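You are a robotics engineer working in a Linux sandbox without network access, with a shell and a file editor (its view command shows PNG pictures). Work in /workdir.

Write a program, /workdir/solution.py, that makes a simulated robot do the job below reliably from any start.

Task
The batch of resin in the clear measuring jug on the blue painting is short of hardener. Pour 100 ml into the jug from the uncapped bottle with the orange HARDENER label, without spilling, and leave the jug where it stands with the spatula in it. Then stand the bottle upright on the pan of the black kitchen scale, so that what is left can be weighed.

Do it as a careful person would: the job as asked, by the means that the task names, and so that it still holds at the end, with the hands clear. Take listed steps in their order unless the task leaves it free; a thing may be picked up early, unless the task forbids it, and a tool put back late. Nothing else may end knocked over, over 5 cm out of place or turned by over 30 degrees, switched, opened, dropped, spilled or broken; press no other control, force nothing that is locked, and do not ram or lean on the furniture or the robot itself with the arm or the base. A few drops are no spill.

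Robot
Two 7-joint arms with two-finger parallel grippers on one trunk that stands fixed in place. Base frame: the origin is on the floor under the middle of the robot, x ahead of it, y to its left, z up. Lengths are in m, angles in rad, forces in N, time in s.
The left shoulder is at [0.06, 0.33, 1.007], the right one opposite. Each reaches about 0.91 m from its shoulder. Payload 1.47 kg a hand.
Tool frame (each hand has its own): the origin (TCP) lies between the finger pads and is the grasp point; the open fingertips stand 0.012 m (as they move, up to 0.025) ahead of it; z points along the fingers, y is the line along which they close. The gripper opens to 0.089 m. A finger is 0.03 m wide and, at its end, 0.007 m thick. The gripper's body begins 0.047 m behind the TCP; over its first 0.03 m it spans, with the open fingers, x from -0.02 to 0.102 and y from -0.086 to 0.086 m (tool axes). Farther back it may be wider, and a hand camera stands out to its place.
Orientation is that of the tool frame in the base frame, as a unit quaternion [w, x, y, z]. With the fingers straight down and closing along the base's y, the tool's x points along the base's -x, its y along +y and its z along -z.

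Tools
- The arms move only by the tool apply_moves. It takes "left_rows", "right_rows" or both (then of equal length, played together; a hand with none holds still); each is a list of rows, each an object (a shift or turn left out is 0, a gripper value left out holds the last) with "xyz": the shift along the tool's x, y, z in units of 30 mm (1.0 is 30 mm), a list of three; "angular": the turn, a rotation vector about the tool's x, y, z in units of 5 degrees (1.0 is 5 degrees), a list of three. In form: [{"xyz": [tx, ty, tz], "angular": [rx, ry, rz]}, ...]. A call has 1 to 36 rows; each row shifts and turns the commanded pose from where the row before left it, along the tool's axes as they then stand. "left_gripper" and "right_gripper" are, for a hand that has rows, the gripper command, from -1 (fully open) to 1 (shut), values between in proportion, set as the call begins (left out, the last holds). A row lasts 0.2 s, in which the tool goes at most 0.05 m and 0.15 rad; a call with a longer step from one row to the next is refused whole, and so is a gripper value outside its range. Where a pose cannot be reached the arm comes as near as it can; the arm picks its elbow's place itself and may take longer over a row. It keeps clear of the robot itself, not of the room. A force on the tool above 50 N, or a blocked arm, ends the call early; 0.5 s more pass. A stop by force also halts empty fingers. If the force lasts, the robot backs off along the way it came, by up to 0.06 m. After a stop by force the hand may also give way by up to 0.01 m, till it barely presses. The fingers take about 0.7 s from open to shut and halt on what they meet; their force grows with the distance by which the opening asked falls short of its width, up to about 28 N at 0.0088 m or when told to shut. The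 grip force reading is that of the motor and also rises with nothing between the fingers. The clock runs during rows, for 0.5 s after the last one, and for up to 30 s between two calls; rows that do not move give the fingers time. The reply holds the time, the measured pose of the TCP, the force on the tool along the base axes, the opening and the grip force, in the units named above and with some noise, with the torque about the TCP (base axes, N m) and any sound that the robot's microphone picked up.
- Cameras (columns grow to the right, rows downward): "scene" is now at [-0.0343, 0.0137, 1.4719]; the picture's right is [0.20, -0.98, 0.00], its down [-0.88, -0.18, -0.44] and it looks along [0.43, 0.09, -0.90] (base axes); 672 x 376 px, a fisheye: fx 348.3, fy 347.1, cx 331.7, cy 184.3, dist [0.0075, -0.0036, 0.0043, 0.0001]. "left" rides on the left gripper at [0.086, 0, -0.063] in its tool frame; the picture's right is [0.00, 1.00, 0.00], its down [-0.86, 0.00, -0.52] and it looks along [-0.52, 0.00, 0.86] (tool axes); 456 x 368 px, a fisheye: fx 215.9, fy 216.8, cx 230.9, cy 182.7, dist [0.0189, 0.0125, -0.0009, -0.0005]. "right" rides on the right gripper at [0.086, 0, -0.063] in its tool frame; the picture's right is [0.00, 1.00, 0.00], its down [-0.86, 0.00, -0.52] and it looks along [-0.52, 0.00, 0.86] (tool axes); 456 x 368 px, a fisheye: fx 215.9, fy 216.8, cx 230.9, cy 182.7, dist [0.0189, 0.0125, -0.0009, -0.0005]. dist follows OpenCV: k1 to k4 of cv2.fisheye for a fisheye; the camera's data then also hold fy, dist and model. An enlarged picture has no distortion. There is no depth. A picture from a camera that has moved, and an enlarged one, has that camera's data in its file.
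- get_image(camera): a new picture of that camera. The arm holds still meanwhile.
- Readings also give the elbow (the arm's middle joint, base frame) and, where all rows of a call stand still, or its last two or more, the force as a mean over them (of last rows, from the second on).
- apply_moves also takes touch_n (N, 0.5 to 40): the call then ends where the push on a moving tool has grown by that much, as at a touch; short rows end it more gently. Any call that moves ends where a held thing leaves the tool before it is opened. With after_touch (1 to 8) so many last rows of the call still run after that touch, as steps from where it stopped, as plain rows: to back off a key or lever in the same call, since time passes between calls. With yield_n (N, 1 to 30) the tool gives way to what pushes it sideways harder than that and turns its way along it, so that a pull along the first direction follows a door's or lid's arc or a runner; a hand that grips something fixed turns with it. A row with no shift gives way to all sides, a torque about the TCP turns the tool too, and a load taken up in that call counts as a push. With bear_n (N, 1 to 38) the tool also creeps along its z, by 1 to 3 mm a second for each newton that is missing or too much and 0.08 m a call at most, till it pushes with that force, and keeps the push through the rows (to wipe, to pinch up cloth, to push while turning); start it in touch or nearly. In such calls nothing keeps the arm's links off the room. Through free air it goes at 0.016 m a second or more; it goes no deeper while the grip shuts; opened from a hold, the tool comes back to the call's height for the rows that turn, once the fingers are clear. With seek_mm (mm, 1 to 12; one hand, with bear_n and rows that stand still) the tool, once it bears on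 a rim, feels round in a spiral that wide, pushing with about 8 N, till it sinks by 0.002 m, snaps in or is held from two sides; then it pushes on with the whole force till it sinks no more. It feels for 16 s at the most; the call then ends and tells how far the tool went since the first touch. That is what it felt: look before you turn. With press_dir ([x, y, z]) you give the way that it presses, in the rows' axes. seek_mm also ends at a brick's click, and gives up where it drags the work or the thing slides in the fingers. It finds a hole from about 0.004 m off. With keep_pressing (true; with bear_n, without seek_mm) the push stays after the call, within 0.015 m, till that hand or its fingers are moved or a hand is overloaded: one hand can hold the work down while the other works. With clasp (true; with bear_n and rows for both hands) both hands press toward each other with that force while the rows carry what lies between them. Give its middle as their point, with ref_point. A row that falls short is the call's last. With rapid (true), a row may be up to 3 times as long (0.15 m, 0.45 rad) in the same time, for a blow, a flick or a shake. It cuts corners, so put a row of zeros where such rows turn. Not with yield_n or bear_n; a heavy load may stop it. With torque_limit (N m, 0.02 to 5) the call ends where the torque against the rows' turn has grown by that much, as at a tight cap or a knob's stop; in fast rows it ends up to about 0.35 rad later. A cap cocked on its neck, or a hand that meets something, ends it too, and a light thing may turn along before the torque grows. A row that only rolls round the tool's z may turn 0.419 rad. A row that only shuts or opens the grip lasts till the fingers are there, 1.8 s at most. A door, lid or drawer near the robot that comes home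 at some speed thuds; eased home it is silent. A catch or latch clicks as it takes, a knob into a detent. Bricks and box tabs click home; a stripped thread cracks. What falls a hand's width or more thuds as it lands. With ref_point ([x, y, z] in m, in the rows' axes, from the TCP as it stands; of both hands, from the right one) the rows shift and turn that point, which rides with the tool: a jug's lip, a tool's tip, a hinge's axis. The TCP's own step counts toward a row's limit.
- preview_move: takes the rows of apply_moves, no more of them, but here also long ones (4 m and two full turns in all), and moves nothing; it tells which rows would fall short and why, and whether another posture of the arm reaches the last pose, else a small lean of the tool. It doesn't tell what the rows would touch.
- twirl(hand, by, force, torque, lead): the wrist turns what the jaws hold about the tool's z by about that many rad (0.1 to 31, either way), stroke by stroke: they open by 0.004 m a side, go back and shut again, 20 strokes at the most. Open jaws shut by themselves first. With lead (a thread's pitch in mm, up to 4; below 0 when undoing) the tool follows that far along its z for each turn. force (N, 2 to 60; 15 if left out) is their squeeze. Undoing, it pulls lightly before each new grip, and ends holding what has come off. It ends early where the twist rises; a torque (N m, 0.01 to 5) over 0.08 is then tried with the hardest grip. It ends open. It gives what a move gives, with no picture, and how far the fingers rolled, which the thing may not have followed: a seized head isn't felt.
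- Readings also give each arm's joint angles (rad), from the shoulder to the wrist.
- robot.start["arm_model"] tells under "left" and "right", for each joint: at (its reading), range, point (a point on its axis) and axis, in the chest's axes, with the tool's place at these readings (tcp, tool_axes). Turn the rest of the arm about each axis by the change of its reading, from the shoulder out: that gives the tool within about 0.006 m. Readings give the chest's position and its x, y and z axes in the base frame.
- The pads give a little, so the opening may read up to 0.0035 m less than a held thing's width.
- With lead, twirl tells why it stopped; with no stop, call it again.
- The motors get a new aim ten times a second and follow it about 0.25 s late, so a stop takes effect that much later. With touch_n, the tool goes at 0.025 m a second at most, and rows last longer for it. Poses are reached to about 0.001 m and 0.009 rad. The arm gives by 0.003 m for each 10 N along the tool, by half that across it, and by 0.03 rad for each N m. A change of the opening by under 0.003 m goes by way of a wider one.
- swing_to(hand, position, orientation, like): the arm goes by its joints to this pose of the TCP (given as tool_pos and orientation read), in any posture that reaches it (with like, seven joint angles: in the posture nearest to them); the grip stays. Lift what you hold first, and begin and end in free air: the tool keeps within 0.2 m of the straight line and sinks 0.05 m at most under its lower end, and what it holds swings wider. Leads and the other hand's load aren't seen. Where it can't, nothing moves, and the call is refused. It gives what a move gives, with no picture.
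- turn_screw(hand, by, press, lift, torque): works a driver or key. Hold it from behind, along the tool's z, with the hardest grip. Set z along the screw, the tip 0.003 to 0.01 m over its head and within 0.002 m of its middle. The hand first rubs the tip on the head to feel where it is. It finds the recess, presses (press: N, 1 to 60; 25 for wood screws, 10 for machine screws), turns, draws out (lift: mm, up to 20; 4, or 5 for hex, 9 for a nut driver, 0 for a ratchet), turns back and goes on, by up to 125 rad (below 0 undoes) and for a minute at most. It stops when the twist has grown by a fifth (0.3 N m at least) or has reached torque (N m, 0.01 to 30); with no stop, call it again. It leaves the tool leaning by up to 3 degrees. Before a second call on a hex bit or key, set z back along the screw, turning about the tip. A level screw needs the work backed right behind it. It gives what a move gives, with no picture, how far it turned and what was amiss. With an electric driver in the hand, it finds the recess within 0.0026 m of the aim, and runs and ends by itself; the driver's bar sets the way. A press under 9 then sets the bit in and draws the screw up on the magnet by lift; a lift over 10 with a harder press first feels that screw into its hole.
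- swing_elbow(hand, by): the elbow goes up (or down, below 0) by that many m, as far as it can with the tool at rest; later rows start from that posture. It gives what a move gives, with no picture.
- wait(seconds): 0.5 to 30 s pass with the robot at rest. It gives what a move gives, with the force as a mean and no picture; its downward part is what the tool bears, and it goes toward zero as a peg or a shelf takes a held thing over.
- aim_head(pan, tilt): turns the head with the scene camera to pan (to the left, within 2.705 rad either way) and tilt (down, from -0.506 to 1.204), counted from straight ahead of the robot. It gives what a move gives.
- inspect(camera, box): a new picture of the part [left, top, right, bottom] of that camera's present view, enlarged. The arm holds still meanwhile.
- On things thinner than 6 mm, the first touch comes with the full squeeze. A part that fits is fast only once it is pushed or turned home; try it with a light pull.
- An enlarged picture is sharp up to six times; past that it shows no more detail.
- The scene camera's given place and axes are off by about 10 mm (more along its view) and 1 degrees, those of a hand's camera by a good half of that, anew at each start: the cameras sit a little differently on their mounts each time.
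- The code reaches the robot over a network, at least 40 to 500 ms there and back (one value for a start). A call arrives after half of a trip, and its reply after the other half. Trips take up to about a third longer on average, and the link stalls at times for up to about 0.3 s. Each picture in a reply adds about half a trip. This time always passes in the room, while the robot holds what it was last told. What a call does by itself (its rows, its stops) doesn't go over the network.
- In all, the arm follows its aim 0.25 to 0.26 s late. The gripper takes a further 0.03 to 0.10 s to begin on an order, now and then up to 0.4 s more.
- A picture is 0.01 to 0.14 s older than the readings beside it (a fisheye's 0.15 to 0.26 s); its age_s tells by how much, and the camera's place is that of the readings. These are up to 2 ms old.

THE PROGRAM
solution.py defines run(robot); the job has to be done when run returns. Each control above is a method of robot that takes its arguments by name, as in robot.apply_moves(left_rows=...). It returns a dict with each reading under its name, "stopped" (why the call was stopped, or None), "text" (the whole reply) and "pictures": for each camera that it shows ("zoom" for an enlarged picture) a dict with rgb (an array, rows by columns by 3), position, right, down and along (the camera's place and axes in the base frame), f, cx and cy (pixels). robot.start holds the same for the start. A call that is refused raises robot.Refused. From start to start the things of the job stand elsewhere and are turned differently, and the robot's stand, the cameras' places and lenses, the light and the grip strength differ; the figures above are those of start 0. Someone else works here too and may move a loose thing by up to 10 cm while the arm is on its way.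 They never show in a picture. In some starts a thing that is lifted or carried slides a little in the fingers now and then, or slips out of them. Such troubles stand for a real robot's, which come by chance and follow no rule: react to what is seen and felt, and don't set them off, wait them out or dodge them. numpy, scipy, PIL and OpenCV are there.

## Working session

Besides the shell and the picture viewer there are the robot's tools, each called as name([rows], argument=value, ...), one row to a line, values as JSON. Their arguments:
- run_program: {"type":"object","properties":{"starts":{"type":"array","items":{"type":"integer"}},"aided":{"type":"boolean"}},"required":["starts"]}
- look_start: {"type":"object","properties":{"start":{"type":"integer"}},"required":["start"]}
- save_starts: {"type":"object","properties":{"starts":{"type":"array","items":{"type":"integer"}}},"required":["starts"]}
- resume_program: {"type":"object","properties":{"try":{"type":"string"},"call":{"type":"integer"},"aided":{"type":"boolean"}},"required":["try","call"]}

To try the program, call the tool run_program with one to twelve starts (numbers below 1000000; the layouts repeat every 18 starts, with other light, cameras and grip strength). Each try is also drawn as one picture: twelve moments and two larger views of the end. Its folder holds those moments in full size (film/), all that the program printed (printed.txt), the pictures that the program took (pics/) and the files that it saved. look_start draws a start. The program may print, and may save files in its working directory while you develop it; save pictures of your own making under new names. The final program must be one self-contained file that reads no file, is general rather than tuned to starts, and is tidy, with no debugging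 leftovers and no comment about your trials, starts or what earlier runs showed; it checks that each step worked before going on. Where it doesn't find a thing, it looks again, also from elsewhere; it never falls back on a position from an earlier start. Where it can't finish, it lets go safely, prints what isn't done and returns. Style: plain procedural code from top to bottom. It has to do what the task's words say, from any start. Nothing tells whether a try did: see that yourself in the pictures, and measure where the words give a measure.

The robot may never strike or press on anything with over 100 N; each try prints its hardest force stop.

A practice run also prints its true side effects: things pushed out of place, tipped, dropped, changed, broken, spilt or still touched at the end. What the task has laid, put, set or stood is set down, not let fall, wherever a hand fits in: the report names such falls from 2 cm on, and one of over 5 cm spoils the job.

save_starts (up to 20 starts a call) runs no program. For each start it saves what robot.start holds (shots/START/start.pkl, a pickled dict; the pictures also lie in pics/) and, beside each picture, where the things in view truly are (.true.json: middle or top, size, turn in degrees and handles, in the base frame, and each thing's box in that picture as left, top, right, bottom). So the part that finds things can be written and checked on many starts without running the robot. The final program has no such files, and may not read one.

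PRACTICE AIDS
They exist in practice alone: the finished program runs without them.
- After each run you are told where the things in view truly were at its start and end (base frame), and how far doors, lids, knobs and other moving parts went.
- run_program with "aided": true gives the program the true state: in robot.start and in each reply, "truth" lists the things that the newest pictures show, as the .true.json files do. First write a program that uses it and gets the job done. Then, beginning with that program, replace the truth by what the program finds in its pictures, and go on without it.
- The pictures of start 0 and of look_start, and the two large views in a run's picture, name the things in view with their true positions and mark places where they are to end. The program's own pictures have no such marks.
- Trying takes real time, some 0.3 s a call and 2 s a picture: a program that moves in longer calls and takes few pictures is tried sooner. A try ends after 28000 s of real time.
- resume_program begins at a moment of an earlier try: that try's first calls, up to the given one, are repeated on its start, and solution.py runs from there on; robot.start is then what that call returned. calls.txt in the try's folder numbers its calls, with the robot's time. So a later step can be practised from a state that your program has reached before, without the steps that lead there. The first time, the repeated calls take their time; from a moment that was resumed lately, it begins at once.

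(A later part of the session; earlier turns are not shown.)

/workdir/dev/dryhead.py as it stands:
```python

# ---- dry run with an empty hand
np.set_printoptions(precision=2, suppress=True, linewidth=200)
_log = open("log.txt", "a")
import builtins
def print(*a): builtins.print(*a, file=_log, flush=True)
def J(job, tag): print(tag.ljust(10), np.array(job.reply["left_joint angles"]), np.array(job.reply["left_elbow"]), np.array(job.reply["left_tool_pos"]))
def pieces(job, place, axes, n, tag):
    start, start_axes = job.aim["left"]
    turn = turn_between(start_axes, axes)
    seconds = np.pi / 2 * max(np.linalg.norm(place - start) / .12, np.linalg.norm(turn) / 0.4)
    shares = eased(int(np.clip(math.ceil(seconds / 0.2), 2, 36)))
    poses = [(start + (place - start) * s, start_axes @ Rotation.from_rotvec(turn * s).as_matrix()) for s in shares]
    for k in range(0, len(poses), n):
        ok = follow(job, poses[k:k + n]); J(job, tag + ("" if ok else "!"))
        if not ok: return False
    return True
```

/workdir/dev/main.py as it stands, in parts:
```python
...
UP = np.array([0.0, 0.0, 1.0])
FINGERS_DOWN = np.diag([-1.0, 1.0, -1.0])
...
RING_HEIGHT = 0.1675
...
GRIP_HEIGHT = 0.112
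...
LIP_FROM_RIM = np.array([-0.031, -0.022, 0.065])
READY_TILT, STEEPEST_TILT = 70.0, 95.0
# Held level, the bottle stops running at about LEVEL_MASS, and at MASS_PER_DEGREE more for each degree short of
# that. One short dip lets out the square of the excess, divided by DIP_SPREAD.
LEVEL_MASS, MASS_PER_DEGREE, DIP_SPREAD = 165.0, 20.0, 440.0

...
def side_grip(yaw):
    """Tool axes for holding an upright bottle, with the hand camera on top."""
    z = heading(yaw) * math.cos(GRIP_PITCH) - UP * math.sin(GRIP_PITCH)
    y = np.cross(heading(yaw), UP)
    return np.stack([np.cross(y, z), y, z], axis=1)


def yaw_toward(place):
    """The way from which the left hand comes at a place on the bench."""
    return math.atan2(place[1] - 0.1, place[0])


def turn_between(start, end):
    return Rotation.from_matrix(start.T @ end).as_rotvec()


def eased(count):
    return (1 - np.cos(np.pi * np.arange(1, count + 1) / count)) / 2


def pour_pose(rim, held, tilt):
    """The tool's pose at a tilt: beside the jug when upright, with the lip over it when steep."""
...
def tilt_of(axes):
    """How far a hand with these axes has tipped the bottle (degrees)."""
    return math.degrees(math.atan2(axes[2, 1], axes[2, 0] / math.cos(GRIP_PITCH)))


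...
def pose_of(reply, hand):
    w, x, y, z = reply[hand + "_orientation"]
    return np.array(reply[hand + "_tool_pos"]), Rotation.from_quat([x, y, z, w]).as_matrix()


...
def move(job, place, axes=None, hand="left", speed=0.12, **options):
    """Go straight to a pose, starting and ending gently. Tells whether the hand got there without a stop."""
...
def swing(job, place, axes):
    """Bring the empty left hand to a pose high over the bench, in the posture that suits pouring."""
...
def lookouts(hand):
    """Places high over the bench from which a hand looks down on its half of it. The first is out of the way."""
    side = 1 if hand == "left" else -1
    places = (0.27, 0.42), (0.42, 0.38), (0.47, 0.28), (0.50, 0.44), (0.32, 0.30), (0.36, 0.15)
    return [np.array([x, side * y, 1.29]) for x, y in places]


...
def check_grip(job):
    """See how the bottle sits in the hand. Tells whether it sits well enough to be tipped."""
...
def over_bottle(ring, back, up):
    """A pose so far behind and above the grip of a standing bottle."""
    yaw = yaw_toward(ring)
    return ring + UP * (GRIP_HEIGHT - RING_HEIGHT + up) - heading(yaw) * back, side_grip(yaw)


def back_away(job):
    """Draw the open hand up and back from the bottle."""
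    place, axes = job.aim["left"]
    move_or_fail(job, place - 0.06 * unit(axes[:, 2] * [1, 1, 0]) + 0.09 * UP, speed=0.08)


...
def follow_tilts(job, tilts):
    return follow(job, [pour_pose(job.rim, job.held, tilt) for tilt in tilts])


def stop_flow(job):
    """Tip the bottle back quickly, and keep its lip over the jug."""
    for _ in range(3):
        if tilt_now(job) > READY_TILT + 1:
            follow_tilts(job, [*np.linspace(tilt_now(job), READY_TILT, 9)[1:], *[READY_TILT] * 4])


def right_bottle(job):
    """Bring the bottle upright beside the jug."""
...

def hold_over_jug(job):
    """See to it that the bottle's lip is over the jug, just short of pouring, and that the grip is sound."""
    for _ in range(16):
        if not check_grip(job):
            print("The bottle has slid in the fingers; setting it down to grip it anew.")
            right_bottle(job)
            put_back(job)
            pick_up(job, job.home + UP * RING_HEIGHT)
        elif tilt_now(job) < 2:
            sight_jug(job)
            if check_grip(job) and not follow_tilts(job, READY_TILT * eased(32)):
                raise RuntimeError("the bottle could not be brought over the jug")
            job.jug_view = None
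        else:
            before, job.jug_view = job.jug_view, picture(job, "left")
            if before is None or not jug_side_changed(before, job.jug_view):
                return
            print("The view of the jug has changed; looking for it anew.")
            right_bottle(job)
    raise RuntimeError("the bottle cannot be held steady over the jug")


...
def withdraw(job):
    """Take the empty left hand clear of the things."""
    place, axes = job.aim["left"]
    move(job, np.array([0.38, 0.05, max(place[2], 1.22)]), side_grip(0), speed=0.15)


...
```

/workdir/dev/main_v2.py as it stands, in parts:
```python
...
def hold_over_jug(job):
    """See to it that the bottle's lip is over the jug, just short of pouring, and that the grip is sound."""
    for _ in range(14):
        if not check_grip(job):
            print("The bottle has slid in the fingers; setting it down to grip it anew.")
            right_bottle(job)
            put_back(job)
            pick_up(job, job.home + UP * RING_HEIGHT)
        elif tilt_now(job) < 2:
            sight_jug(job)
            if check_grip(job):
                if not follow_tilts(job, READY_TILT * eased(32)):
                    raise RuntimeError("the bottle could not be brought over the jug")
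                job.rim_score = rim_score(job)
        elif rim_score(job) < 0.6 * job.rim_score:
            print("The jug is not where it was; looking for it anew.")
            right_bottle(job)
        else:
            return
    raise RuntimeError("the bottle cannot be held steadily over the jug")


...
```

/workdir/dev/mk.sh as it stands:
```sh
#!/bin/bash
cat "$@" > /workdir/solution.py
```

```bash
cd /workdir; for d in runs/023_*; do echo == $d; cut -c1-300 $d/log.txt; done
cat > dev/r3.py <<'EOF'
def elbow(job, z):
    job.reply = job.robot.swing_elbow(hand="left", by=z - job.reply["left_elbow"][2])
    p, R = pose_of(job.reply, "left")
    print("   ", job.reply["time_s"], job.reply["stopped"], job.reply["text"].split("\n")[0][:100], (p - job.aim["left"][0]) * 1000, np.degrees(turn_between(R, job.aim["left"][1])))
def run(robot):
    job = SimpleNamespace(robot=robot, reply=robot.start, mount={}, shift={}, holding=False, poured=0.0,
                          aim={hand: pose_of(robot.start, hand) for hand in ("left", "right")})
    T = {t["name"]: t for t in robot.start["truth"]}
    rng = np.random.default_rng(int(robot.start["pictures"]["scene"]["rgb"].sum()))
    ring = np.array(T["hardener bottle"]["centre"]) + [0, 0, .076]
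    pan = np.array(T["kitchen scale pan"]["top"]); job.rim = pan + [.005, .6935, .201] + rng.normal(0, .002, 3)
    job.held = side_grip(0).T @ (UP * (RING_HEIGHT - GRIP_HEIGHT) + rng.normal(0, .002, 3) * [1, 0, 1])
    for hand in ("left", "right"): move(job, lookouts(hand)[0], FINGERS_DOWN, hand, speed=.2)
    swing(job, *over_bottle(ring, 0.09, 0.27))
    for b, u in ((.09, .17), (0, 0), (0, .13)): move(job, *over_bottle(ring, b, u))
    move(job, *pour_pose(job.rim, job.held, 0)); J(job, "beside"); print(job.reply["time_s"])
    z0 = job.reply["left_elbow"][2]
    if z0 > 1.19: elbow(job, 1.19); J(job, "lowered")
    follow_tilts(job, READY_TILT * eased(32)); J(job, "ready")
    for tilt in (88, 88):
        follow_tilts(job, [*np.linspace(READY_TILT, tilt - 5, 7)[1:], *np.linspace(tilt - 5, tilt, 7)[1:], *[tilt] * 7]); J(job, "peak")
        print("      ", tilt_of(pose_of(job.reply, "left")[1]))
        stop_flow(job)
    J(job, "dipped")
    right_bottle(job); J(job, "upright")
    axes = side_grip(yaw_toward(pan))
    pieces(job, pan + UP * (RING_HEIGHT + .11) - axes @ job.held, axes, 12, "carry")
EOF
sh dev/mk.sh dev/main.py dev/dryhead.py dev/r3.py
```

```text
== runs/023_start37
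ready      [ 0.77 -0.81 -0.92  2.6  -1.76 -0.4   2.26] [-0.05  0.49  1.23] [0.45 0.22 1.16]
upright    [-0.79 -0.82  0.67  1.93 -2.28 -0.88  2.75] [-0.05  0.17  1.24] [0.43 0.12 1.22]
651.0
refused it found no way there; nothing moved
swung      [-0.79 -0.82  0.67  1.93 -2.28 -0.88  2.75] [-0.05  0.17  1.24] [0.43 0.12 1.22]
carry      [-0.95 -0.85  1.    1.76 -2.11 -0.84  2.79] [-0.02  0.14  1.22] [ 0.45 -0.02  1.19]
carry!     [-1.63 -1.17  1.21  0.87 -1.58 -1.06  3.05] [0.12 0.07 1.14] [ 0.47 -0.25  1.13]
```

run_program(starts=[37,0,7,8], aided=true)

```text
start 37: the program ran to its end; ended at 62 s after 17 calls; force stops 0; side effects: none; picture: runs/024_start37/film.png
truly, at the start (base frame, m): hardener bottle middle [0.515, -0.123, 0.951], turned 72.0 degrees; measuring jug middle [0.491, 0.341, 1.009], turned -90.0 degrees; kitchen scale pan top [0.488, -0.37, 0.878], turned -90.0 degrees; silicone spatula middle [0.526, 0.312, 1.048], turned -106.0 degrees; mixing cup middle [0.4, -0.2, 0.906], turned -90.0 degrees; stand cup middle [0.399, 0.127, 0.89], turned -70.0 degrees
truly, at the end (base frame, m): hardener bottle middle [0.515, -0.123, 0.951], turned 72.0 degrees; measuring jug middle [0.491, 0.341, 1.009], turned -90.0 degrees; kitchen scale pan top [0.488, -0.37, 0.878], turned -90.0 degrees; lid middle [0.47, -0.55, 1.038], turned -115.0 degrees; kitchen scale middle [0.47, -0.37, 0.869], turned -90.0 degrees; resin bottle middle [0.47, -0.55, 0.951], turned -115.0 degrees; kitchen scale tare button middle [0.384, -0.425, 0.879], slid to -0.0 (shut 0.0, open 0.002); mixing cup middle [0.4, -0.2, 0.906], turned -90.0 degrees; lid middle [0.37, -0.5, 0.868], turned -90.0 degrees; dial middle [0.65, -0.57, 0.908],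 turned to 0.0 degrees (shut 0.0, open 355.0); microfibre cloth middle [0.664, -0.228, 0.863], its own corners [[0.603, -0.163, 0.863], [0.601, -0.283, 0.866], [0.721, -0.292, 0.863], [0.723, -0.171, 0.863]], 100% lying open; kitchen timer middle [0.65, -0.57, 0.877], turned -110.0 degrees; mixing cup middle [0.62, -0.1, 0.906], turned -90.0 degrees; heat gun middle [0.77, -0.255, 0.889], turned -90.0 degrees; lid middle [0.62, -0.68, 0.953], turned -120.0 degrees; resin tint bottle middle [0.62, -0.68, 0.909], turned -120.0 degrees
truly, parts that move: kitchen scale tare button slides from 0 (shut) to 2 (open) mm: -0 at the start, -0 to -0 on the way, -0 at the end; fourth drawer slides from 0 (shut) to 360 (open) mm: 0 at the start, 0 to 0 on the way, 0 at the end; alcohol spray bottle trigger turns from 0 (shut) to 20 (open) degrees: -0 at the start, -0 to -0 on the way, -0 at the end; dial turns from 0 (shut) to 355 (open) degrees: 0 at the start, 0 to 0 on the way, 0 at the end

start 0: the program ran to its end; ended at 66 s after 17 calls; force stops 0; side effects: none; picture: runs/024_start0/film.png
truly, at the start (base frame, m): hardener bottle middle [0.563, -0.112, 0.951], turned 72.0 degrees; measuring jug middle [0.541, 0.391, 1.009], turned -90.0 degrees; kitchen scale pan top [0.538, -0.32, 0.878], turned -90.0 degrees; mixing cup middle [0.45, -0.15, 0.906], turned -90.0 degrees; stand cup middle [0.449, 0.177, 0.89], turned -70.0 degrees; silicone spatula middle [0.576, 0.362, 1.048], turned -106.0 degrees
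truly, at the end (base frame, m): hardener bottle middle [0.563, -0.112, 0.951], turned 72.0 degrees; measuring jug middle [0.541, 0.391, 1.009], turned -90.0 degrees; kitchen scale pan top [0.538, -0.32, 0.878], turned -90.0 degrees; lid middle [0.52, -0.5, 1.038], turned -115.0 degrees; kitchen scale middle [0.52, -0.32, 0.869], turned -90.0 degrees; resin bottle middle [0.52, -0.5, 0.951], turned -115.0 degrees; mixing cup middle [0.45, -0.15, 0.906], turned -90.0 degrees; lid middle [0.42, -0.45, 0.868], turned -90.0 degrees; dial middle [0.7, -0.52, 0.908], turned to 0.0 degrees (shut 0.0, open 355.0); microfibre cloth middle [0.714, -0.178, 0.863], its own corners [[0.653, -0.113, 0.863], [0.651, -0.233, 0.866], [0.771, -0.242, 0.863], [0.773, -0.121, 0.863]], 100% lying open; kitchen timer middle [0.7, -0.52, 0.877], turned -110.0 degrees; mixing cup middle [0.67, -0.05, 0.906], turned -90.0 degrees; heat gun middle [0.82, -0.205, 0.889], turned -90.0 degrees; lid middle [0.67, -0.63, 0.953], turned -120.0 degrees; resin tint bottle middle [0.67, -0.63, 0.909], turned -120.0 degrees; fifth drawer middle [0.538, -0.463, 0.719], slid to 0.0 (shut 0.0, open 0.36)
truly, parts that move: fourth drawer slides from 0 (shut) to 360 (open) mm: 0 at the start, 0 to 0 on the way, 0 at the end; alcohol spray bottle trigger turns from 0 (shut) to 20 (open) degrees: -0 at the start, -0 to -0 on the way, -0 at the end; dial turns from 0 (shut) to 355 (open) degrees: 0 at the start, 0 to 0 on the way, 0 at the end; fifth drawer slides from 0 (shut) to 360 (open) mm: 0 at the start, 0 to 0 on the way, 0 at the end

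start 7: the program ran to its end; ended at 61 s after 17 calls; force stops 0; side effects: none; picture: runs/024_start7/film.png
truly, at the start (base frame, m): hardener bottle middle [0.553, 0.055, 0.951], turned -101.0 degrees; measuring jug middle [0.491, 0.391, 1.009], turned -89.0 degrees; kitchen scale pan top [0.488, -0.32, 0.878], turned -90.0 degrees; silicone spatula middle [0.526, 0.362, 1.048], turned -106.0 degrees; stand cup middle [0.399, 0.177, 0.89], turned -70.0 degrees; mixing cup middle [0.4, -0.15, 0.906], turned -90.0 degrees
truly, at the end (base frame, m): hardener bottle middle [0.553, 0.055, 0.951], turned -101.0 degrees; measuring jug middle [0.491, 0.391, 1.009], turned -89.0 degrees; kitchen scale pan top [0.488, -0.32, 0.878], turned -90.0 degrees; lid middle [0.47, -0.5, 1.038], turned -115.0 degrees; kitchen scale middle [0.47, -0.32, 0.869], turned -90.0 degrees; resin bottle middle [0.47, -0.5, 0.951], turned -115.0 degrees; kitchen scale tare button middle [0.384, -0.375, 0.879], slid to -0.0 (shut 0.0, open 0.002); mixing cup middle [0.4, -0.15, 0.906], turned -90.0 degrees; lid middle [0.37, -0.45, 0.868], turned -90.0 degrees; dial middle [0.65, -0.52, 0.908], turned to 0.0 degrees (shut 0.0, open 355.0); microfibre cloth middle [0.664, -0.178, 0.863], its own corners [[0.603, -0.112, 0.863], [0.601, -0.233, 0.866], [0.721, -0.242, 0.863], [0.723, -0.121, 0.863]], 100% lying open; kitchen timer middle [0.65, -0.52, 0.877], turned -110.0 degrees; mixing cup middle [0.62, -0.05, 0.906], turned -90.0 degrees; heat gun middle [0.77, -0.205, 0.889], turned -90.0 degrees; lid middle [0.62, -0.63, 0.953], turned -120.0 degrees; resin tint bottle middle [0.62, -0.63, 0.909], turned -120.0 degrees
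truly, parts that move: kitchen scale tare button slides from 0 (shut) to 2 (open) mm: -0 at the start, -0 to -0 on the way, -0 at the end; fourth drawer slides from 0 (shut) to 360 (open) mm: 0 at the start, 0 to 0 on the way, 0 at the end; alcohol spray bottle trigger turns from 0 (shut) to 20 (open) degrees: -0 at the start, -0 to -0 on the way, -0 at the end; dial turns from 0 (shut) to 355 (open) degrees: 0 at the start, 0 to 0 on the way, 0 at the end

start 8: the program ran to its end; ended at 67 s after 17 calls; force stops 0; side effects: none; picture: runs/024_start8/film.png
truly, at the start (base frame, m): hardener bottle middle [0.573, -0.112, 0.951], turned -9.0 degrees; measuring jug middle [0.541, 0.441, 1.009], turned -90.0 degrees; kitchen scale pan top [0.538, -0.27, 0.878], turned -90.0 degrees; stand cup middle [0.449, 0.227, 0.89], turned -70.0 degrees; mixing cup middle [0.45, -0.1, 0.906], turned -90.0 degrees
truly, at the end (base frame, m): hardener bottle middle [0.573, -0.112, 0.951], turned -9.0 degrees; measuring jug middle [0.541, 0.441, 1.009], turned -90.0 degrees; kitchen scale pan top [0.538, -0.27, 0.878], turned -90.0 degrees; lid middle [0.52, -0.45, 1.038], turned -115.0 degrees; kitchen scale middle [0.52, -0.27, 0.869], turned -90.0 degrees; resin bottle middle [0.52, -0.45, 0.951], turned -115.0 degrees; kitchen scale tare button middle [0.434, -0.325, 0.879], slid to -0.0 (shut 0.0, open 0.002); mixing cup middle [0.45, -0.1, 0.906], turned -90.0 degrees; lid middle [0.42, -0.4, 0.868], turned -90.0 degrees; dial middle [0.7, -0.47, 0.908], turned to 0.0 degrees (shut 0.0, open 355.0); microfibre cloth middle [0.714, -0.128, 0.863], its own corners [[0.653, -0.063, 0.863], [0.651, -0.183, 0.866], [0.771, -0.192, 0.863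], [0.773, -0.071, 0.863]], 100% lying open; kitchen timer middle [0.7, -0.47, 0.877], turned -110.0 degrees; mixing cup middle [0.67, 0.0, 0.906], turned -90.0 degrees; heat gun middle [0.82, -0.155, 0.889], turned -90.0 degrees; lid middle [0.67, -0.58, 0.953], turned -120.0 degrees; resin tint bottle middle [0.67, -0.58, 0.909], turned -120.0 degrees
truly, parts that move: kitchen scale tare button slides from 0 (shut) to 2 (open) mm: -0 at the start, -0 to -0 on the way, -0 at the end; fourth drawer slides from 0 (shut) to 360 (open) mm: 0 at the start, 0 to 0 on the way, 0 at the end; alcohol spray bottle trigger turns from 0 (shut) to 20 (open) degrees: -0 at the start, -0 to -0 on the way, -0 at the end; dial turns from 0 (shut) to 355 (open) degrees: 0 at the start, 0 to 0 on the way, 0 at the end
```

```bash
cd /workdir; for d in runs/024_*; do echo == $d; cut -c1-200 $d/log.txt; done
```

```text
== runs/024_start0
beside     [ 1.16 -0.84 -0.46  2.35 -1.15  0.82  1.  ] [0.01 0.51 1.24] [0.47 0.17 1.22]
25.1
    26.6 None time_s: 26.6 [-0.63 -0.39  0.2 ] [0.12 0.11 0.14]
lowered    [ 1.63 -1.06 -0.6   2.32 -1.43  1.21  1.1 ] [0.1  0.56 1.19] [0.47 0.17 1.23]
ready      [ 1.31 -1.69 -1.12  2.6  -1.49  0.52  1.5 ] [0.03 0.63 0.99] [0.49 0.28 1.16]
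peak       [ 1.29 -1.7  -1.26  2.61 -1.59  0.3   1.76] [0.03 0.62 0.98] [0.49 0.28 1.16]
       88.15608582807643
peak       [ 1.28 -1.7  -1.26  2.61 -1.58  0.29  1.75] [0.03 0.62 0.99] [0.49 0.28 1.16]
       87.90221006046728
dipped     [ 1.28 -1.62 -1.13  2.6  -1.45  0.44  1.5 ] [0.02 0.63 1.01] [0.49 0.28 1.16]
upright    [ 1.44 -0.96 -0.56  2.33 -1.31  1.04  1.07] [0.06 0.55 1.21] [0.47 0.17 1.22]
carry      [ 1.63 -0.6  -0.73  2.2  -1.36  0.81  1.23] [0.1  0.46 1.27] [0.49 0.04 1.19]
carry      [ 1.54  0.38 -0.77  1.71 -0.42  0.18  0.76] [0.1  0.19 1.27] [ 0.53 -0.22  1.12]
carry      [ 1.28  0.66 -0.47  1.3  -0.23  0.24  0.59] [0.14 0.13 1.21] [ 0.54 -0.32  1.1 ]
== runs/024_start37
beside     [ 1.2  -0.8  -0.32  2.35 -1.11  0.92  1.12] [0.01 0.5  1.25] [0.43 0.12 1.22]
23.2
    24.6 None time_s: 24.6 [ 0.88  0.15 -0.94] [0.23 0.41 0.22]
lowered    [ 1.88 -1.06 -0.55  2.32 -1.48  1.45  1.25] [0.16 0.54 1.19] [0.43 0.12 1.22]
ready      [ 1.33 -1.69 -1.04  2.71 -1.64  0.56  1.76] [0.03 0.63 1.  ] [0.45 0.23 1.16]
peak       [ 1.28 -1.7  -1.21  2.72 -1.86  0.34  2.1 ] [0.02 0.62 0.99] [0.45 0.23 1.16]
       88.36152979392199
peak       [ 1.27 -1.68 -1.21  2.72 -1.87  0.31  2.11] [0.02 0.62 0.99] [0.45 0.23 1.16]
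       88.44062928631601
dipped     [ 1.24 -1.53 -1.06  2.71 -1.58  0.39  1.77] [0.01 0.62 1.04] [0.45 0.23 1.16]
upright    [ 1.43 -0.87 -0.43  2.34 -1.25  1.06  1.18] [0.06 0.53 1.23] [0.43 0.12 1.22]
carry      [ 1.58 -0.5  -0.57  2.19 -1.27  0.8   1.3 ] [0.09 0.43 1.28] [ 0.45 -0.02  1.19]
carry      [ 1.5   0.38 -0.61  1.64 -0.56  0.21  0.87] [0.1  0.18 1.26] [ 0.48 -0.27  1.13]
carry      [ 1.24  0.69 -0.32  1.21 -0.34  0.27  0.62] [0.15 0.12 1.2 ] [ 0.49 -0.37  1.1 ]
== runs/024_start7
beside     [ 1.26 -0.99 -0.38  2.41 -1.16  1.02  1.04] [0.01 0.55 1.21] [0.43 0.17 1.23]
22.5
    23.6 None time_s: 23.6 [ 0.86 -0.46 -0.89] [ 0.31 -0.01  0.25]
lowered    [ 1.45 -1.06 -0.43  2.4  -1.27  1.17  1.09] [0.05 0.56 1.19] [0.43 0.17 1.23]
ready      [ 1.12 -1.7  -1.06  2.73 -1.29  0.5   1.42] [-0.02  0.61  1.  ] [0.45 0.28 1.16]
peak       [ 1.06 -1.67 -1.23  2.78 -1.34  0.24  1.59] [-0.04  0.61  0.99] [0.45 0.29 1.16]
       88.19806941499918
peak       [ 1.06 -1.67 -1.23  2.78 -1.33  0.23  1.59] [-0.04  0.61  1.  ] [0.45 0.29 1.16]
       88.36221934907815
dipped     [ 1.09 -1.65 -1.06  2.74 -1.24  0.44  1.39] [-0.04  0.61  1.01] [0.45 0.28 1.17]
upright    [ 1.27 -0.99 -0.38  2.4  -1.16  1.03  1.04] [0.01 0.54 1.21] [0.43 0.17 1.23]
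carry      [ 1.39 -0.63 -0.46  2.3  -1.22  0.78  1.21] [0.06 0.47 1.27] [0.44 0.04 1.2 ]
carry      [ 1.5   0.2  -0.62  1.8  -0.83  0.25  1.07] [0.1  0.23 1.29] [ 0.47 -0.22  1.13]
carry      [ 1.29  0.52 -0.38  1.46 -0.54  0.21  0.82] [0.13 0.15 1.24] [ 0.49 -0.32  1.11]
== runs/024_start8
beside     [ 1.12 -0.95 -0.51  2.38 -1.14  0.82  0.86] [-0.01  0.53  1.22] [0.48 0.22 1.23]
25.9
    27.1 None time_s: 27.1 [ 1.97 -0.13  0.35] [ 0.2  -0.1  -0.49]
lowered    [ 1.34 -1.06 -0.57  2.36 -1.29  1.    0.93] [0.03 0.57 1.19] [0.48 0.22 1.23]
ready      [ 1.23 -1.71 -1.12  2.56 -1.25  0.54  1.25] [0.01 0.62 0.99] [0.5  0.33 1.16]
peak       [ 1.19 -1.72 -1.25  2.6  -1.21  0.32  1.38] [-0.    0.62  0.98] [0.5  0.33 1.16]
       88.0758268322942
peak       [ 1.19 -1.72 -1.25  2.6  -1.21  0.32  1.38] [-0.    0.62  0.98] [0.5  0.33 1.16]
       87.6579045701135
dipped     [ 1.2  -1.66 -1.13  2.56 -1.19  0.48  1.22] [-0.01  0.62  1.  ] [0.5  0.33 1.17]
upright    [ 1.28 -1.03 -0.56  2.36 -1.25  0.96  0.92] [0.03 0.55 1.2 ] [0.48 0.22 1.23]
carry      [ 1.47 -0.7  -0.66  2.28 -1.32  0.78  1.14] [0.08 0.49 1.26] [0.49 0.08 1.19]
carry      [ 1.63  0.23 -0.88  1.85 -0.7   0.18  0.97] [0.09 0.23 1.28] [ 0.52 -0.17  1.13]
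carry      [ 1.36  0.5  -0.57  1.55 -0.43  0.17  0.77] [0.12 0.16 1.24] [ 0.53 -0.27  1.1 ]
```

```bash
cd /workdir && python3 - <<'EOF'
p='dev/main.py'
s=open(p).read()
def rep(a,b):
    global s
    assert s.count(a)==1,(a,s.count(a))
    s=s.replace(a,b)
rep("""READY_TILT, STEEPEST_TILT = 70.0, 95.0
""","""READY_TILT, STEEPEST_TILT = 70.0, 95.0
# The elbow's height before tipping (m). From higher up, the wrist would straighten on the way and might flip over.
POUR_ELBOW = 1.19
""")
rep("""def hold_over_jug(job):""",'''def tip_over_jug(job):
    """Tip the bottle from beside the jug to just short of pouring."""
    excess = job.reply["left_elbow"][2] - POUR_ELBOW
    if excess > 0.01:
        job.reply = job.robot.swing_elbow(hand="left", by=-excess)
    if not follow_tilts(job, READY_TILT * eased(32)):
        raise RuntimeError("the bottle could not be brought over the jug")
    job.jug_view = None


def hold_over_jug(job):''')
rep("""            if check_grip(job) and not follow_tilts(job, READY_TILT * eased(32)):
                raise RuntimeError("the bottle could not be brought over the jug")
            job.jug_view = None
""","""            if check_grip(job):
                tip_over_jug(job)
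""")
open(p,'w').write(s)
EOF
cat > dev/r4.py <<'EOF'
def run(robot):
    job = SimpleNamespace(robot=robot, reply=robot.start, mount={}, shift={}, holding=False, poured=0.0,
                          aim={hand: pose_of(robot.start, hand) for hand in ("left", "right")})
    T = {t["name"]: t for t in robot.start["truth"]}
    rng = np.random.default_rng(int(robot.start["pictures"]["scene"]["rgb"].sum()))
    ring = np.array(T["hardener bottle"]["centre"]) + [0, 0, .076]
    pan = np.array(T["kitchen scale pan"]["top"]); job.rim = pan + [.005, .6935, .201] + rng.normal(0, .002, 3)
    job.held = side_grip(0).T @ (UP * (RING_HEIGHT - GRIP_HEIGHT) + rng.normal(0, .002, 3) * [1, 0, 1])
    out = []
    def K(tag, ok=True):
        q = job.reply["left_joint angles"]; out.append("%s%s %.1f/%.2f" % (tag, "" if ok else "!", q[4], q[5]))
    for hand in ("left", "right"): move(job, lookouts(hand)[0], FINGERS_DOWN, hand, speed=.2)
    swing(job, *over_bottle(ring, 0.09, 0.27)); K("swing")
    for rep in range(4):
        for b, u in ((.09, .17), (.06, .09), (.035, .05)): ok = move(job, *over_bottle(ring, b, u))
        K("grasp", move(job, *over_bottle(ring, 0, 0), speed=.04))
        if rep < 3: move(job, *over_bottle(ring, 0, .03)); move(job, *over_bottle(ring, 0, 0)); back_away(job)
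    for u in (.03, .07, .13): ok = move(job, *over_bottle(ring, 0, u), speed=.06)
    K("lift", ok)
    K("beside", move(job, *pour_pose(job.rim, job.held, 0)))
    tip_over_jug(job); K("ready")
    for n, tilt in enumerate((87, 88, 88, 87, 86, 86, 90)):
        ok = follow_tilts(job, [*np.linspace(READY_TILT, tilt - 5, 7)[1:], *np.linspace(tilt - 5, tilt, 7)[1:], *[tilt] * 7])
        if n in (0, 6): K("peak", ok)
        stop_flow(job)
    K("dipped")
    right_bottle(job); K("up")
    axes = side_grip(yaw_toward(pan))
    for h in (.11, .035, .0):
        K("pan", move(job, pan + UP * (RING_HEIGHT + h) - axes @ job.held, axes))
    J(job, "at pan")
    back_away(job); K("back"); withdraw(job); J(job, "end")
    print(" | ".join(out))
EOF
sh dev/mk.sh dev/main.py dev/dryhead.py dev/r4.py
```

```text
(no output)
```

run_program(starts=[14,12,17,4,2,9], aided=true)

```text
start 14: the program ran to its end; ended at 179 s after 54 calls; force stops 0; side effects: none; picture: runs/025_start14/film.png
truly, at the start (base frame, m): hardener bottle middle [0.543, -0.224, 0.951], turned 31.0 degrees; measuring jug middle [0.491, 0.341, 1.009], turned -90.0 degrees; kitchen scale pan top [0.488, -0.37, 0.878], turned -90.0 degrees; mixing cup middle [0.4, -0.2, 0.906], turned -90.0 degrees; stand cup middle [0.399, 0.127, 0.89], turned -70.0 degrees; silicone spatula middle [0.526, 0.312, 1.048], turned -106.0 degrees; lid middle [0.47, -0.55, 1.038], turned -115.0 degrees; notched spreader middle [0.421, -0.046, 0.861], turned -98.0 degrees
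truly, at the end (base frame, m): hardener bottle middle [0.543, -0.224, 0.951], turned 31.0 degrees; measuring jug middle [0.491, 0.341, 1.009], turned -90.0 degrees; kitchen scale pan top [0.488, -0.37, 0.878], turned -90.0 degrees; stand cup middle [0.399, 0.127, 0.89], turned -70.0 degrees; lid middle [0.47, -0.55, 1.038], turned -115.0 degrees; silicone spatula middle [0.526, 0.312, 1.048], turned -106.0 degrees; notched spreader middle [0.421, -0.046, 0.861], turned -98.0 degrees; mixing cup middle [0.4, -0.2, 0.906], turned -90.0 degrees; stand cup middle [0.615, 0.145, 0.89], turned -10.0 degrees; mixing cup middle [0.655, 0.023, 0.906], turned -90.0 degrees; mixing cup middle [0.62, -0.1, 0.906], turned -90.0 degrees; resin bottle middle [0.47, -0.55, 0.951], turned -115.0 degrees; kitchen scale tare button middle [0.384, -0.425, 0.879], slid to -0.0 (shut 0.0, open 0.002); lid middle [0.37, -0.5, 0.868], turned -90.0 degrees
truly, parts that move: kitchen scale tare button slides from 0 (shut) to 2 (open) mm: -0 at the start, -0 to -0 on the way, -0 at the end; fourth drawer slides from 0 (shut) to 360 (open) mm: 0 at the start, 0 to 0 on the way, 0 at the end; dial turns from 0 (shut) to 355 (open) degrees: 0 at the start, 0 to 0 on the way, 0 at the end; alcohol spray bottle trigger turns from 0 (shut) to 20 (open) degrees: -0 at the start, -0 to -0 on the way, -0 at the end; fifth drawer slides from 0 (shut) to 360 (open) mm: 0 at the start, 0 to 0 on the way, 0 at the end

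start 12: the program ran to its end; ended at 156 s after 54 calls; force stops 0; side effects: none; picture: runs/025_start12/film.png
truly, at the start (base frame, m): hardener bottle middle [0.596, 0.105, 0.951], turned -121.0 degrees; measuring jug middle [0.541, 0.441, 1.009], turned -90.0 degrees; kitchen scale pan top [0.538, -0.27, 0.878], turned -90.0 degrees; mixing cup middle [0.45, -0.1, 0.906], turned -90.0 degrees
truly, at the end (base frame, m): hardener bottle middle [0.596, 0.105, 0.951], turned -121.0 degrees; measuring jug middle [0.541, 0.441, 1.009], turned -90.0 degrees; kitchen scale pan top [0.538, -0.27, 0.878], turned -90.0 degrees; lid middle [0.52, -0.45, 1.038], turned -115.0 degrees; mixing cup middle [0.45, -0.1, 0.906], turned -90.0 degrees; notched spreader middle [0.471, 0.054, 0.861], turned -98.0 degrees; stand cup middle [0.449, 0.227, 0.89], turned -70.0 degrees; resin bottle middle [0.52, -0.45, 0.951], turned -115.0 degrees; mixing cup middle [0.67, 0.0, 0.906], turned -90.0 degrees; lid middle [0.42, -0.4, 0.868], turned -90.0 degrees; silicone spatula middle [0.576, 0.412, 1.048], turned -106.0 degrees
truly, parts that move: fourth drawer slides from 0 (shut) to 360 (open) mm: 0 at the start, 0 to 0 on the way, 0 at the end; alcohol spray bottle trigger turns from 0 (shut) to 20 (open) degrees: -0 at the start, -0 to -0 on the way, -0 at the end; dial turns from 0 (shut) to 355 (open) degrees: 0 at the start, 0 to 0 on the way, 0 at the end; fifth drawer slides from 0 (shut) to 360 (open) mm: 0 at the start, 0 to 0 on the way, 0 at the end

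start 17: the program ran to its end; ended at 146 s after 53 calls; force stops 0; side effects: none; picture: runs/025_start17/film.png
truly, at the start (base frame, m): hardener bottle middle [0.461, 0.109, 0.951], turned 90.0 degrees; measuring jug middle [0.441, 0.441, 1.009], turned -89.0 degrees; kitchen scale pan top [0.438, -0.27, 0.878], turned -90.0 degrees; lid middle [0.42, -0.45, 1.038], turned -115.0 degrees; silicone spatula middle [0.476, 0.412, 1.048], turned -106.0 degrees; resin bottle middle [0.42, -0.45, 0.951], turned -115.0 degrees; stand cup middle [0.349, 0.227, 0.89], turned -70.0 degrees; kitchen scale tare button middle [0.334, -0.325, 0.879], slid to -0.0 (shut 0.0, open 0.002); lid middle [0.32, -0.4, 0.868], turned -90.0 degrees; kitchen scale middle [0.42, -0.27, 0.869], turned -90.0 degrees
truly, at the end (base frame, m): hardener bottle middle [0.461, 0.109, 0.951], turned 90.0 degrees; measuring jug middle [0.441, 0.441, 1.009], turned -89.0 degrees; kitchen scale pan top [0.438, -0.27, 0.878], turned -90.0 degrees; lid middle [0.42, -0.45, 1.038], turned -115.0 degrees; mixing cup middle [0.35, -0.1, 0.906], turned -90.0 degrees; notched spreader middle [0.371, 0.054, 0.861], turned -98.0 degrees; stand cup middle [0.349, 0.227, 0.89], turned -70.0 degrees; mixing cup middle [0.57, 0.0, 0.906], turned -90.0 degrees; resin bottle middle [0.42, -0.45, 0.951], turned -115.0 degrees; mixing cup middle [0.605, 0.123, 0.906], turned -90.0 degrees; silicone spatula middle [0.476, 0.412, 1.048], turned -106.0 degrees; lid middle [0.32, -0.4, 0.868], turned -90.0 degrees; stand cup middle [0.565, 0.245, 0.89], turned -10.0 degrees; kitchen scale tare button middle [0.334, -0.325, 0.879], slid to -0.0 (shut 0.0, open 0.002)
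truly, parts that move: kitchen scale tare button slides from 0 (shut) to 2 (open) mm: -0 at the start, -0 to -0 on the way, -0 at the end; fourth drawer slides from 0 (shut) to 360 (open) mm: 0 at the start, 0 to 0 on the way, 0 at the end; alcohol spray bottle trigger turns from 0 (shut) to 20 (open) degrees: -0 at the start, -0 to -0 on the way, -0 at the end; dial turns from 0 (shut) to 355 (open) degrees: 0 at the start, 0 to 0 on the way, 0 at the end; fifth drawer slides from 0 (shut) to 360 (open) mm: 0 at the start, 0 to 0 on the way, 0 at the end

start 4: the program ran to its end; ended at 157 s after 53 calls; force stops 0; side effects: none; picture: runs/025_start4/film.png
truly, at the start (base frame, m): hardener bottle middle [0.458, -0.049, 0.951], turned -72.0 degrees; measuring jug middle [0.441, 0.441, 1.009], turned -89.0 degrees; kitchen scale pan top [0.438, -0.27, 0.878], turned -90.0 degrees; lid middle [0.42, -0.45, 1.038], turned -115.0 degrees; resin bottle middle [0.42, -0.45, 0.951], turned -115.0 degrees; kitchen scale tare button middle [0.334, -0.325, 0.879], slid to -0.0 (shut 0.0, open 0.002); stand cup middle [0.349, 0.227, 0.89], turned -70.0 degrees; silicone spatula middle [0.476, 0.412, 1.048], turned -106.0 degrees; lid middle [0.32, -0.4, 0.868], turned -90.0 degrees; kitchen scale middle [0.42, -0.27, 0.869], turned -90.0 degrees; notched spreader middle [0.371, 0.054, 0.861], turned -98.0 degrees; mixing cup middle [0.35, -0.1, 0.906], turned -90.0 degrees
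truly, at the end (base frame, m): hardener bottle middle [0.458, -0.049, 0.951], turned -72.0 degrees; measuring jug middle [0.441, 0.441, 1.009], turned -89.0 degrees; kitchen scale pan top [0.438, -0.27, 0.878], turned -90.0 degrees; lid middle [0.42, -0.45, 1.038], turned -115.0 degrees; mixing cup middle [0.35, -0.1, 0.906], turned -90.0 degrees; notched spreader middle [0.371, 0.054, 0.861], turned -98.0 degrees; stand cup middle [0.349, 0.227, 0.89], turned -70.0 degrees; mixing cup middle [0.57, 0.0, 0.906], turned -90.0 degrees; resin bottle middle [0.42, -0.45, 0.951], turned -115.0 degrees; mixing cup middle [0.605, 0.123, 0.906], turned -90.0 degrees; silicone spatula middle [0.476, 0.412, 1.048], turned -106.0 degrees; lid middle [0.32, -0.4, 0.868], turned -90.0 degrees; stand cup middle [0.565, 0.245, 0.89], turned -10.0 degrees; kitchen scale tare button middle [0.334, -0.325, 0.879], slid to -0.0 (shut 0.0, open 0.002)
truly, parts that move: kitchen scale tare button slides from 0 (shut) to 2 (open) mm: -0 at the start, -0 to -0 on the way, -0 at the end; fourth drawer slides from 0 (shut) to 360 (open) mm: 0 at the start, 0 to 0 on the way, 0 at the end; alcohol spray bottle trigger turns from 0 (shut) to 20 (open) degrees: -0 at the start, -0 to -0 on the way, -0 at the end; dial turns from 0 (shut) to 355 (open) degrees: 0 at the start, 0 to 0 on the way, 0 at the end; fifth drawer slides from 0 (shut) to 360 (open) mm: 0 at the start, 0 to 0 on the way, 0 at the end

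start 2: the program ran to its end; ended at 160 s after 54 calls; force stops 0; side effects: none; picture: runs/025_start2/film.png
truly, at the start (base frame, m): hardener bottle middle [0.577, -0.136, 0.951], turned 97.0 degrees; measuring jug middle [0.541, 0.391, 1.009], turned -90.0 degrees; kitchen scale pan top [0.538, -0.32, 0.878], turned -90.0 degrees; mixing cup middle [0.45, -0.15, 0.906], turned -90.0 degrees; stand cup middle [0.449, 0.177, 0.89], turned -70.0 degrees
truly, at the end (base frame, m): hardener bottle middle [0.577, -0.136, 0.951], turned 97.0 degrees; measuring jug middle [0.541, 0.391, 1.009], turned -90.0 degrees; kitchen scale pan top [0.538, -0.32, 0.878], turned -90.0 degrees; stand cup middle [0.449, 0.177, 0.89], turned -70.0 degrees; lid middle [0.52, -0.5, 1.038], turned -115.0 degrees; notched spreader middle [0.471, 0.004, 0.861], turned -98.0 degrees; mixing cup middle [0.45, -0.15, 0.906], turned -90.0 degrees; silicone spatula middle [0.576, 0.362, 1.048], turned -106.0 degrees; resin bottle middle [0.52, -0.5, 0.951], turned -115.0 degrees; mixing cup middle [0.67, -0.05, 0.906], turned -90.0 degrees; kitchen scale tare button middle [0.434, -0.375, 0.879], slid to -0.0 (shut 0.0, open 0.002); lid middle [0.42, -0.45, 0.868], turned -90.0 degrees
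truly, parts that move: kitchen scale tare button slides from 0 (shut) to 2 (open) mm: -0 at the start, -0 to -0 on the way, -0 at the end; fourth drawer slides from 0 (shut) to 360 (open) mm: 0 at the start, 0 to 0 on the way, 0 at the end; alcohol spray bottle trigger turns from 0 (shut) to 20 (open) degrees: -0 at the start, -0 to -0 on the way, -0 at the end; dial turns from 0 (shut) to 355 (open) degrees: 0 at the start, 0 to 0 on the way, 0 at the end; fifth drawer slides from 0 (shut) to 360 (open) mm: 0 at the start, 0 to 0 on the way, 0 at the end

start 9: the program ran to its end; ended at 155 s after 54 calls; force stops 0; side effects: none; picture: runs/025_start9/film.png
truly, at the start (base frame, m): hardener bottle middle [0.531, -0.171, 0.951], turned -3.0 degrees; measuring jug middle [0.491, 0.391, 1.009], turned -89.0 degrees; kitchen scale pan top [0.488, -0.32, 0.878], turned -90.0 degrees; mixing cup middle [0.4, -0.15, 0.906], turned -90.0 degrees; silicone spatula middle [0.526, 0.362, 1.048], turned -106.0 degrees; stand cup middle [0.399, 0.177, 0.89], turned -70.0 degrees
truly, at the end (base frame, m): hardener bottle middle [0.531, -0.171, 0.951], turned -3.0 degrees; measuring jug middle [0.491, 0.391, 1.009], turned -89.0 degrees; kitchen scale pan top [0.488, -0.32, 0.878], turned -90.0 degrees; lid middle [0.47, -0.5, 1.038], turned -115.0 degrees; stand cup middle [0.399, 0.177, 0.89], turned -70.0 degrees; notched spreader middle [0.421, 0.004, 0.861], turned -98.0 degrees; mixing cup middle [0.4, -0.15, 0.906], turned -90.0 degrees; silicone spatula middle [0.526, 0.362, 1.048], turned -106.0 degrees; mixing cup middle [0.62, -0.05, 0.906], turned -90.0 degrees; resin bottle middle [0.47, -0.5, 0.951], turned -115.0 degrees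; mixing cup middle [0.655, 0.073, 0.906], turned -90.0 degrees; stand cup middle [0.615, 0.195, 0.89], turned -10.0 degrees; kitchen scale tare button middle [0.384, -0.375, 0.879], slid to -0.0 (shut 0.0, open 0.002); lid middle [0.37, -0.45, 0.868], turned -90.0 degrees
truly, parts that move: kitchen scale tare button slides from 0 (shut) to 2 (open) mm: -0 at the start, -0 to -0 on the way, -0 at the end; fourth drawer slides from 0 (shut) to 360 (open) mm: 0 at the start, 0 to 0 on the way, 0 at the end; dial turns from 0 (shut) to 355 (open) degrees: 0 at the start, 0 to 0 on the way, 0 at the end; alcohol spray bottle trigger turns from 0 (shut) to 20 (open) degrees: -0 at the start, -0 to -0 on the way, -0 at the end; fifth drawer slides from 0 (shut) to 360 (open) mm: 0 at the start, 0 to 0 on the way, 0 at the end
```

```bash
cd /workdir; for d in runs/025_*; do echo == $d; cut -c1-400 $d/log.txt; done
```

```text
== runs/025_start12
at pan     [ 1.86  1.64 -1.77  1.53  1.97  0.76 -0.37] [0.02 0.04 1.  ] [ 0.54 -0.27  1.  ]
end        [ 2.69  1.29 -2.32  2.29  0.65  0.85  0.21] [-0.17  0.18  1.12] [0.38 0.05 1.22]
swing -1.3/1.17 | grasp -1.9/0.22 | grasp -0.6/-0.30 | grasp -0.4/-0.29 | grasp -0.4/-0.29 | lift -0.6/0.08 | beside 0.4/0.41 | ready 1.7/1.34 | peak 1.9/1.50 | peak 1.9/1.51 | dipped 1.7/1.44 | up 1.4/1.17 | pan 1.8/0.89 | pan 1.9/0.79 | pan 2.0/0.76 | back 1.8/0.89
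== runs/025_start14
at pan     [ 1.34  0.84 -0.49  1.34 -0.43  0.03  0.85] [0.14 0.09 1.17] [ 0.49 -0.37  0.99]
end        [ 1.93 -0.71 -0.47  2.2  -1.34  1.56  1.55] [0.14 0.47 1.26] [0.38 0.05 1.22]
swing -0.8/0.55 | grasp -1.7/0.34 | grasp -1.8/0.34 | grasp -1.8/0.34 | grasp -1.7/0.33 | lift -1.2/0.40 | beside -0.7/0.60 | ready -1.7/0.59 | peak -1.8/0.37 | peak -1.9/0.30 | dipped -1.6/0.35 | up -1.2/1.05 | pan -0.4/0.26 | pan -0.4/0.11 | pan -0.4/0.03 | back -0.5/0.10
== runs/025_start17
at pan     [ 1.14  0.41 -0.18  1.74 -1.68  0.2   1.88] [0.14 0.19 1.25] [ 0.44 -0.27  0.99]
end        [ 1.13 -0.59 -0.01  2.24 -1.04  1.15  1.41] [0.01 0.44 1.28] [0.38 0.05 1.22]
swing -1.1/1.26 | grasp -1.8/0.71 | grasp -1.7/0.70 | grasp -1.8/0.70 | grasp -1.8/0.70 | lift -1.4/0.84 | beside -1.0/1.09 | ready -0.9/0.56 | peak -0.8/0.39 | peak -0.8/0.38 | dipped -0.8/0.53 | up -0.9/0.94 | pan -1.1/0.29 | pan -1.5/0.21 | pan -1.7/0.20 | back -1.4/0.29
== runs/025_start2
at pan     [ 1.34  0.81 -0.58  1.41 -0.26  0.    0.73] [0.14 0.1  1.18] [ 0.54 -0.32  0.99]
end        [ 2.92  1.08 -2.35  2.32  0.24  0.73  0.51] [-0.17  0.24  1.18] [0.38 0.05 1.22]
swing -0.9/0.64 | grasp -1.7/0.05 | grasp -1.7/0.04 | grasp -1.6/0.02 | grasp -1.6/-0.01 | lift -1.0/0.23 | beside -1.2/0.78 | ready -1.5/0.50 | peak -1.6/0.30 | peak -1.7/0.25 | dipped -1.5/0.40 | up -1.3/1.00 | pan -0.2/0.24 | pan -0.3/0.07 | pan -0.3/0.00 | back -0.3/0.08
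== runs/025_start4
at pan     [ 1.13  0.41 -0.16  1.74 -1.7   0.2   1.9 ] [0.14 0.19 1.25] [ 0.44 -0.27  0.99]
end        [ 1.12 -0.59 -0.    2.24 -1.03  1.14  1.41] [0.01 0.44 1.28] [0.38 0.05 1.22]
swing -1.1/0.97 | grasp -1.9/0.48 | grasp -1.9/0.48 | grasp -1.9/0.48 | grasp -1.9/0.48 | lift -1.4/0.55 | beside -1.1/1.06 | ready -0.9/0.55 | peak -0.8/0.39 | peak -0.8/0.36 | dipped -0.8/0.52 | up -0.9/0.92 | pan -1.2/0.30 | pan -1.5/0.21 | pan -1.7/0.20 | back -1.4/0.28
== runs/025_start9
at pan     [ 1.45  0.72 -0.65  1.56 -0.65 -0.04  1.11] [0.12 0.11 1.2 ] [ 0.48 -0.32  0.99]
end        [ 1.87 -0.69 -0.44  2.21 -1.32  1.52  1.55] [0.12 0.47 1.27] [0.38 0.05 1.22]
swing -0.9/0.63 | grasp -1.7/0.15 | grasp -1.8/0.14 | grasp -1.7/0.14 | grasp -1.7/0.13 | lift -1.1/0.26 | beside -1.1/0.88 | ready -1.4/0.49 | peak -1.5/0.25 | peak -1.5/0.20 | dipped -1.4/0.41 | up -1.2/1.01 | pan -0.6/0.20 | pan -0.6/0.03 | pan -0.6/-0.04 | back -0.7/0.08
```

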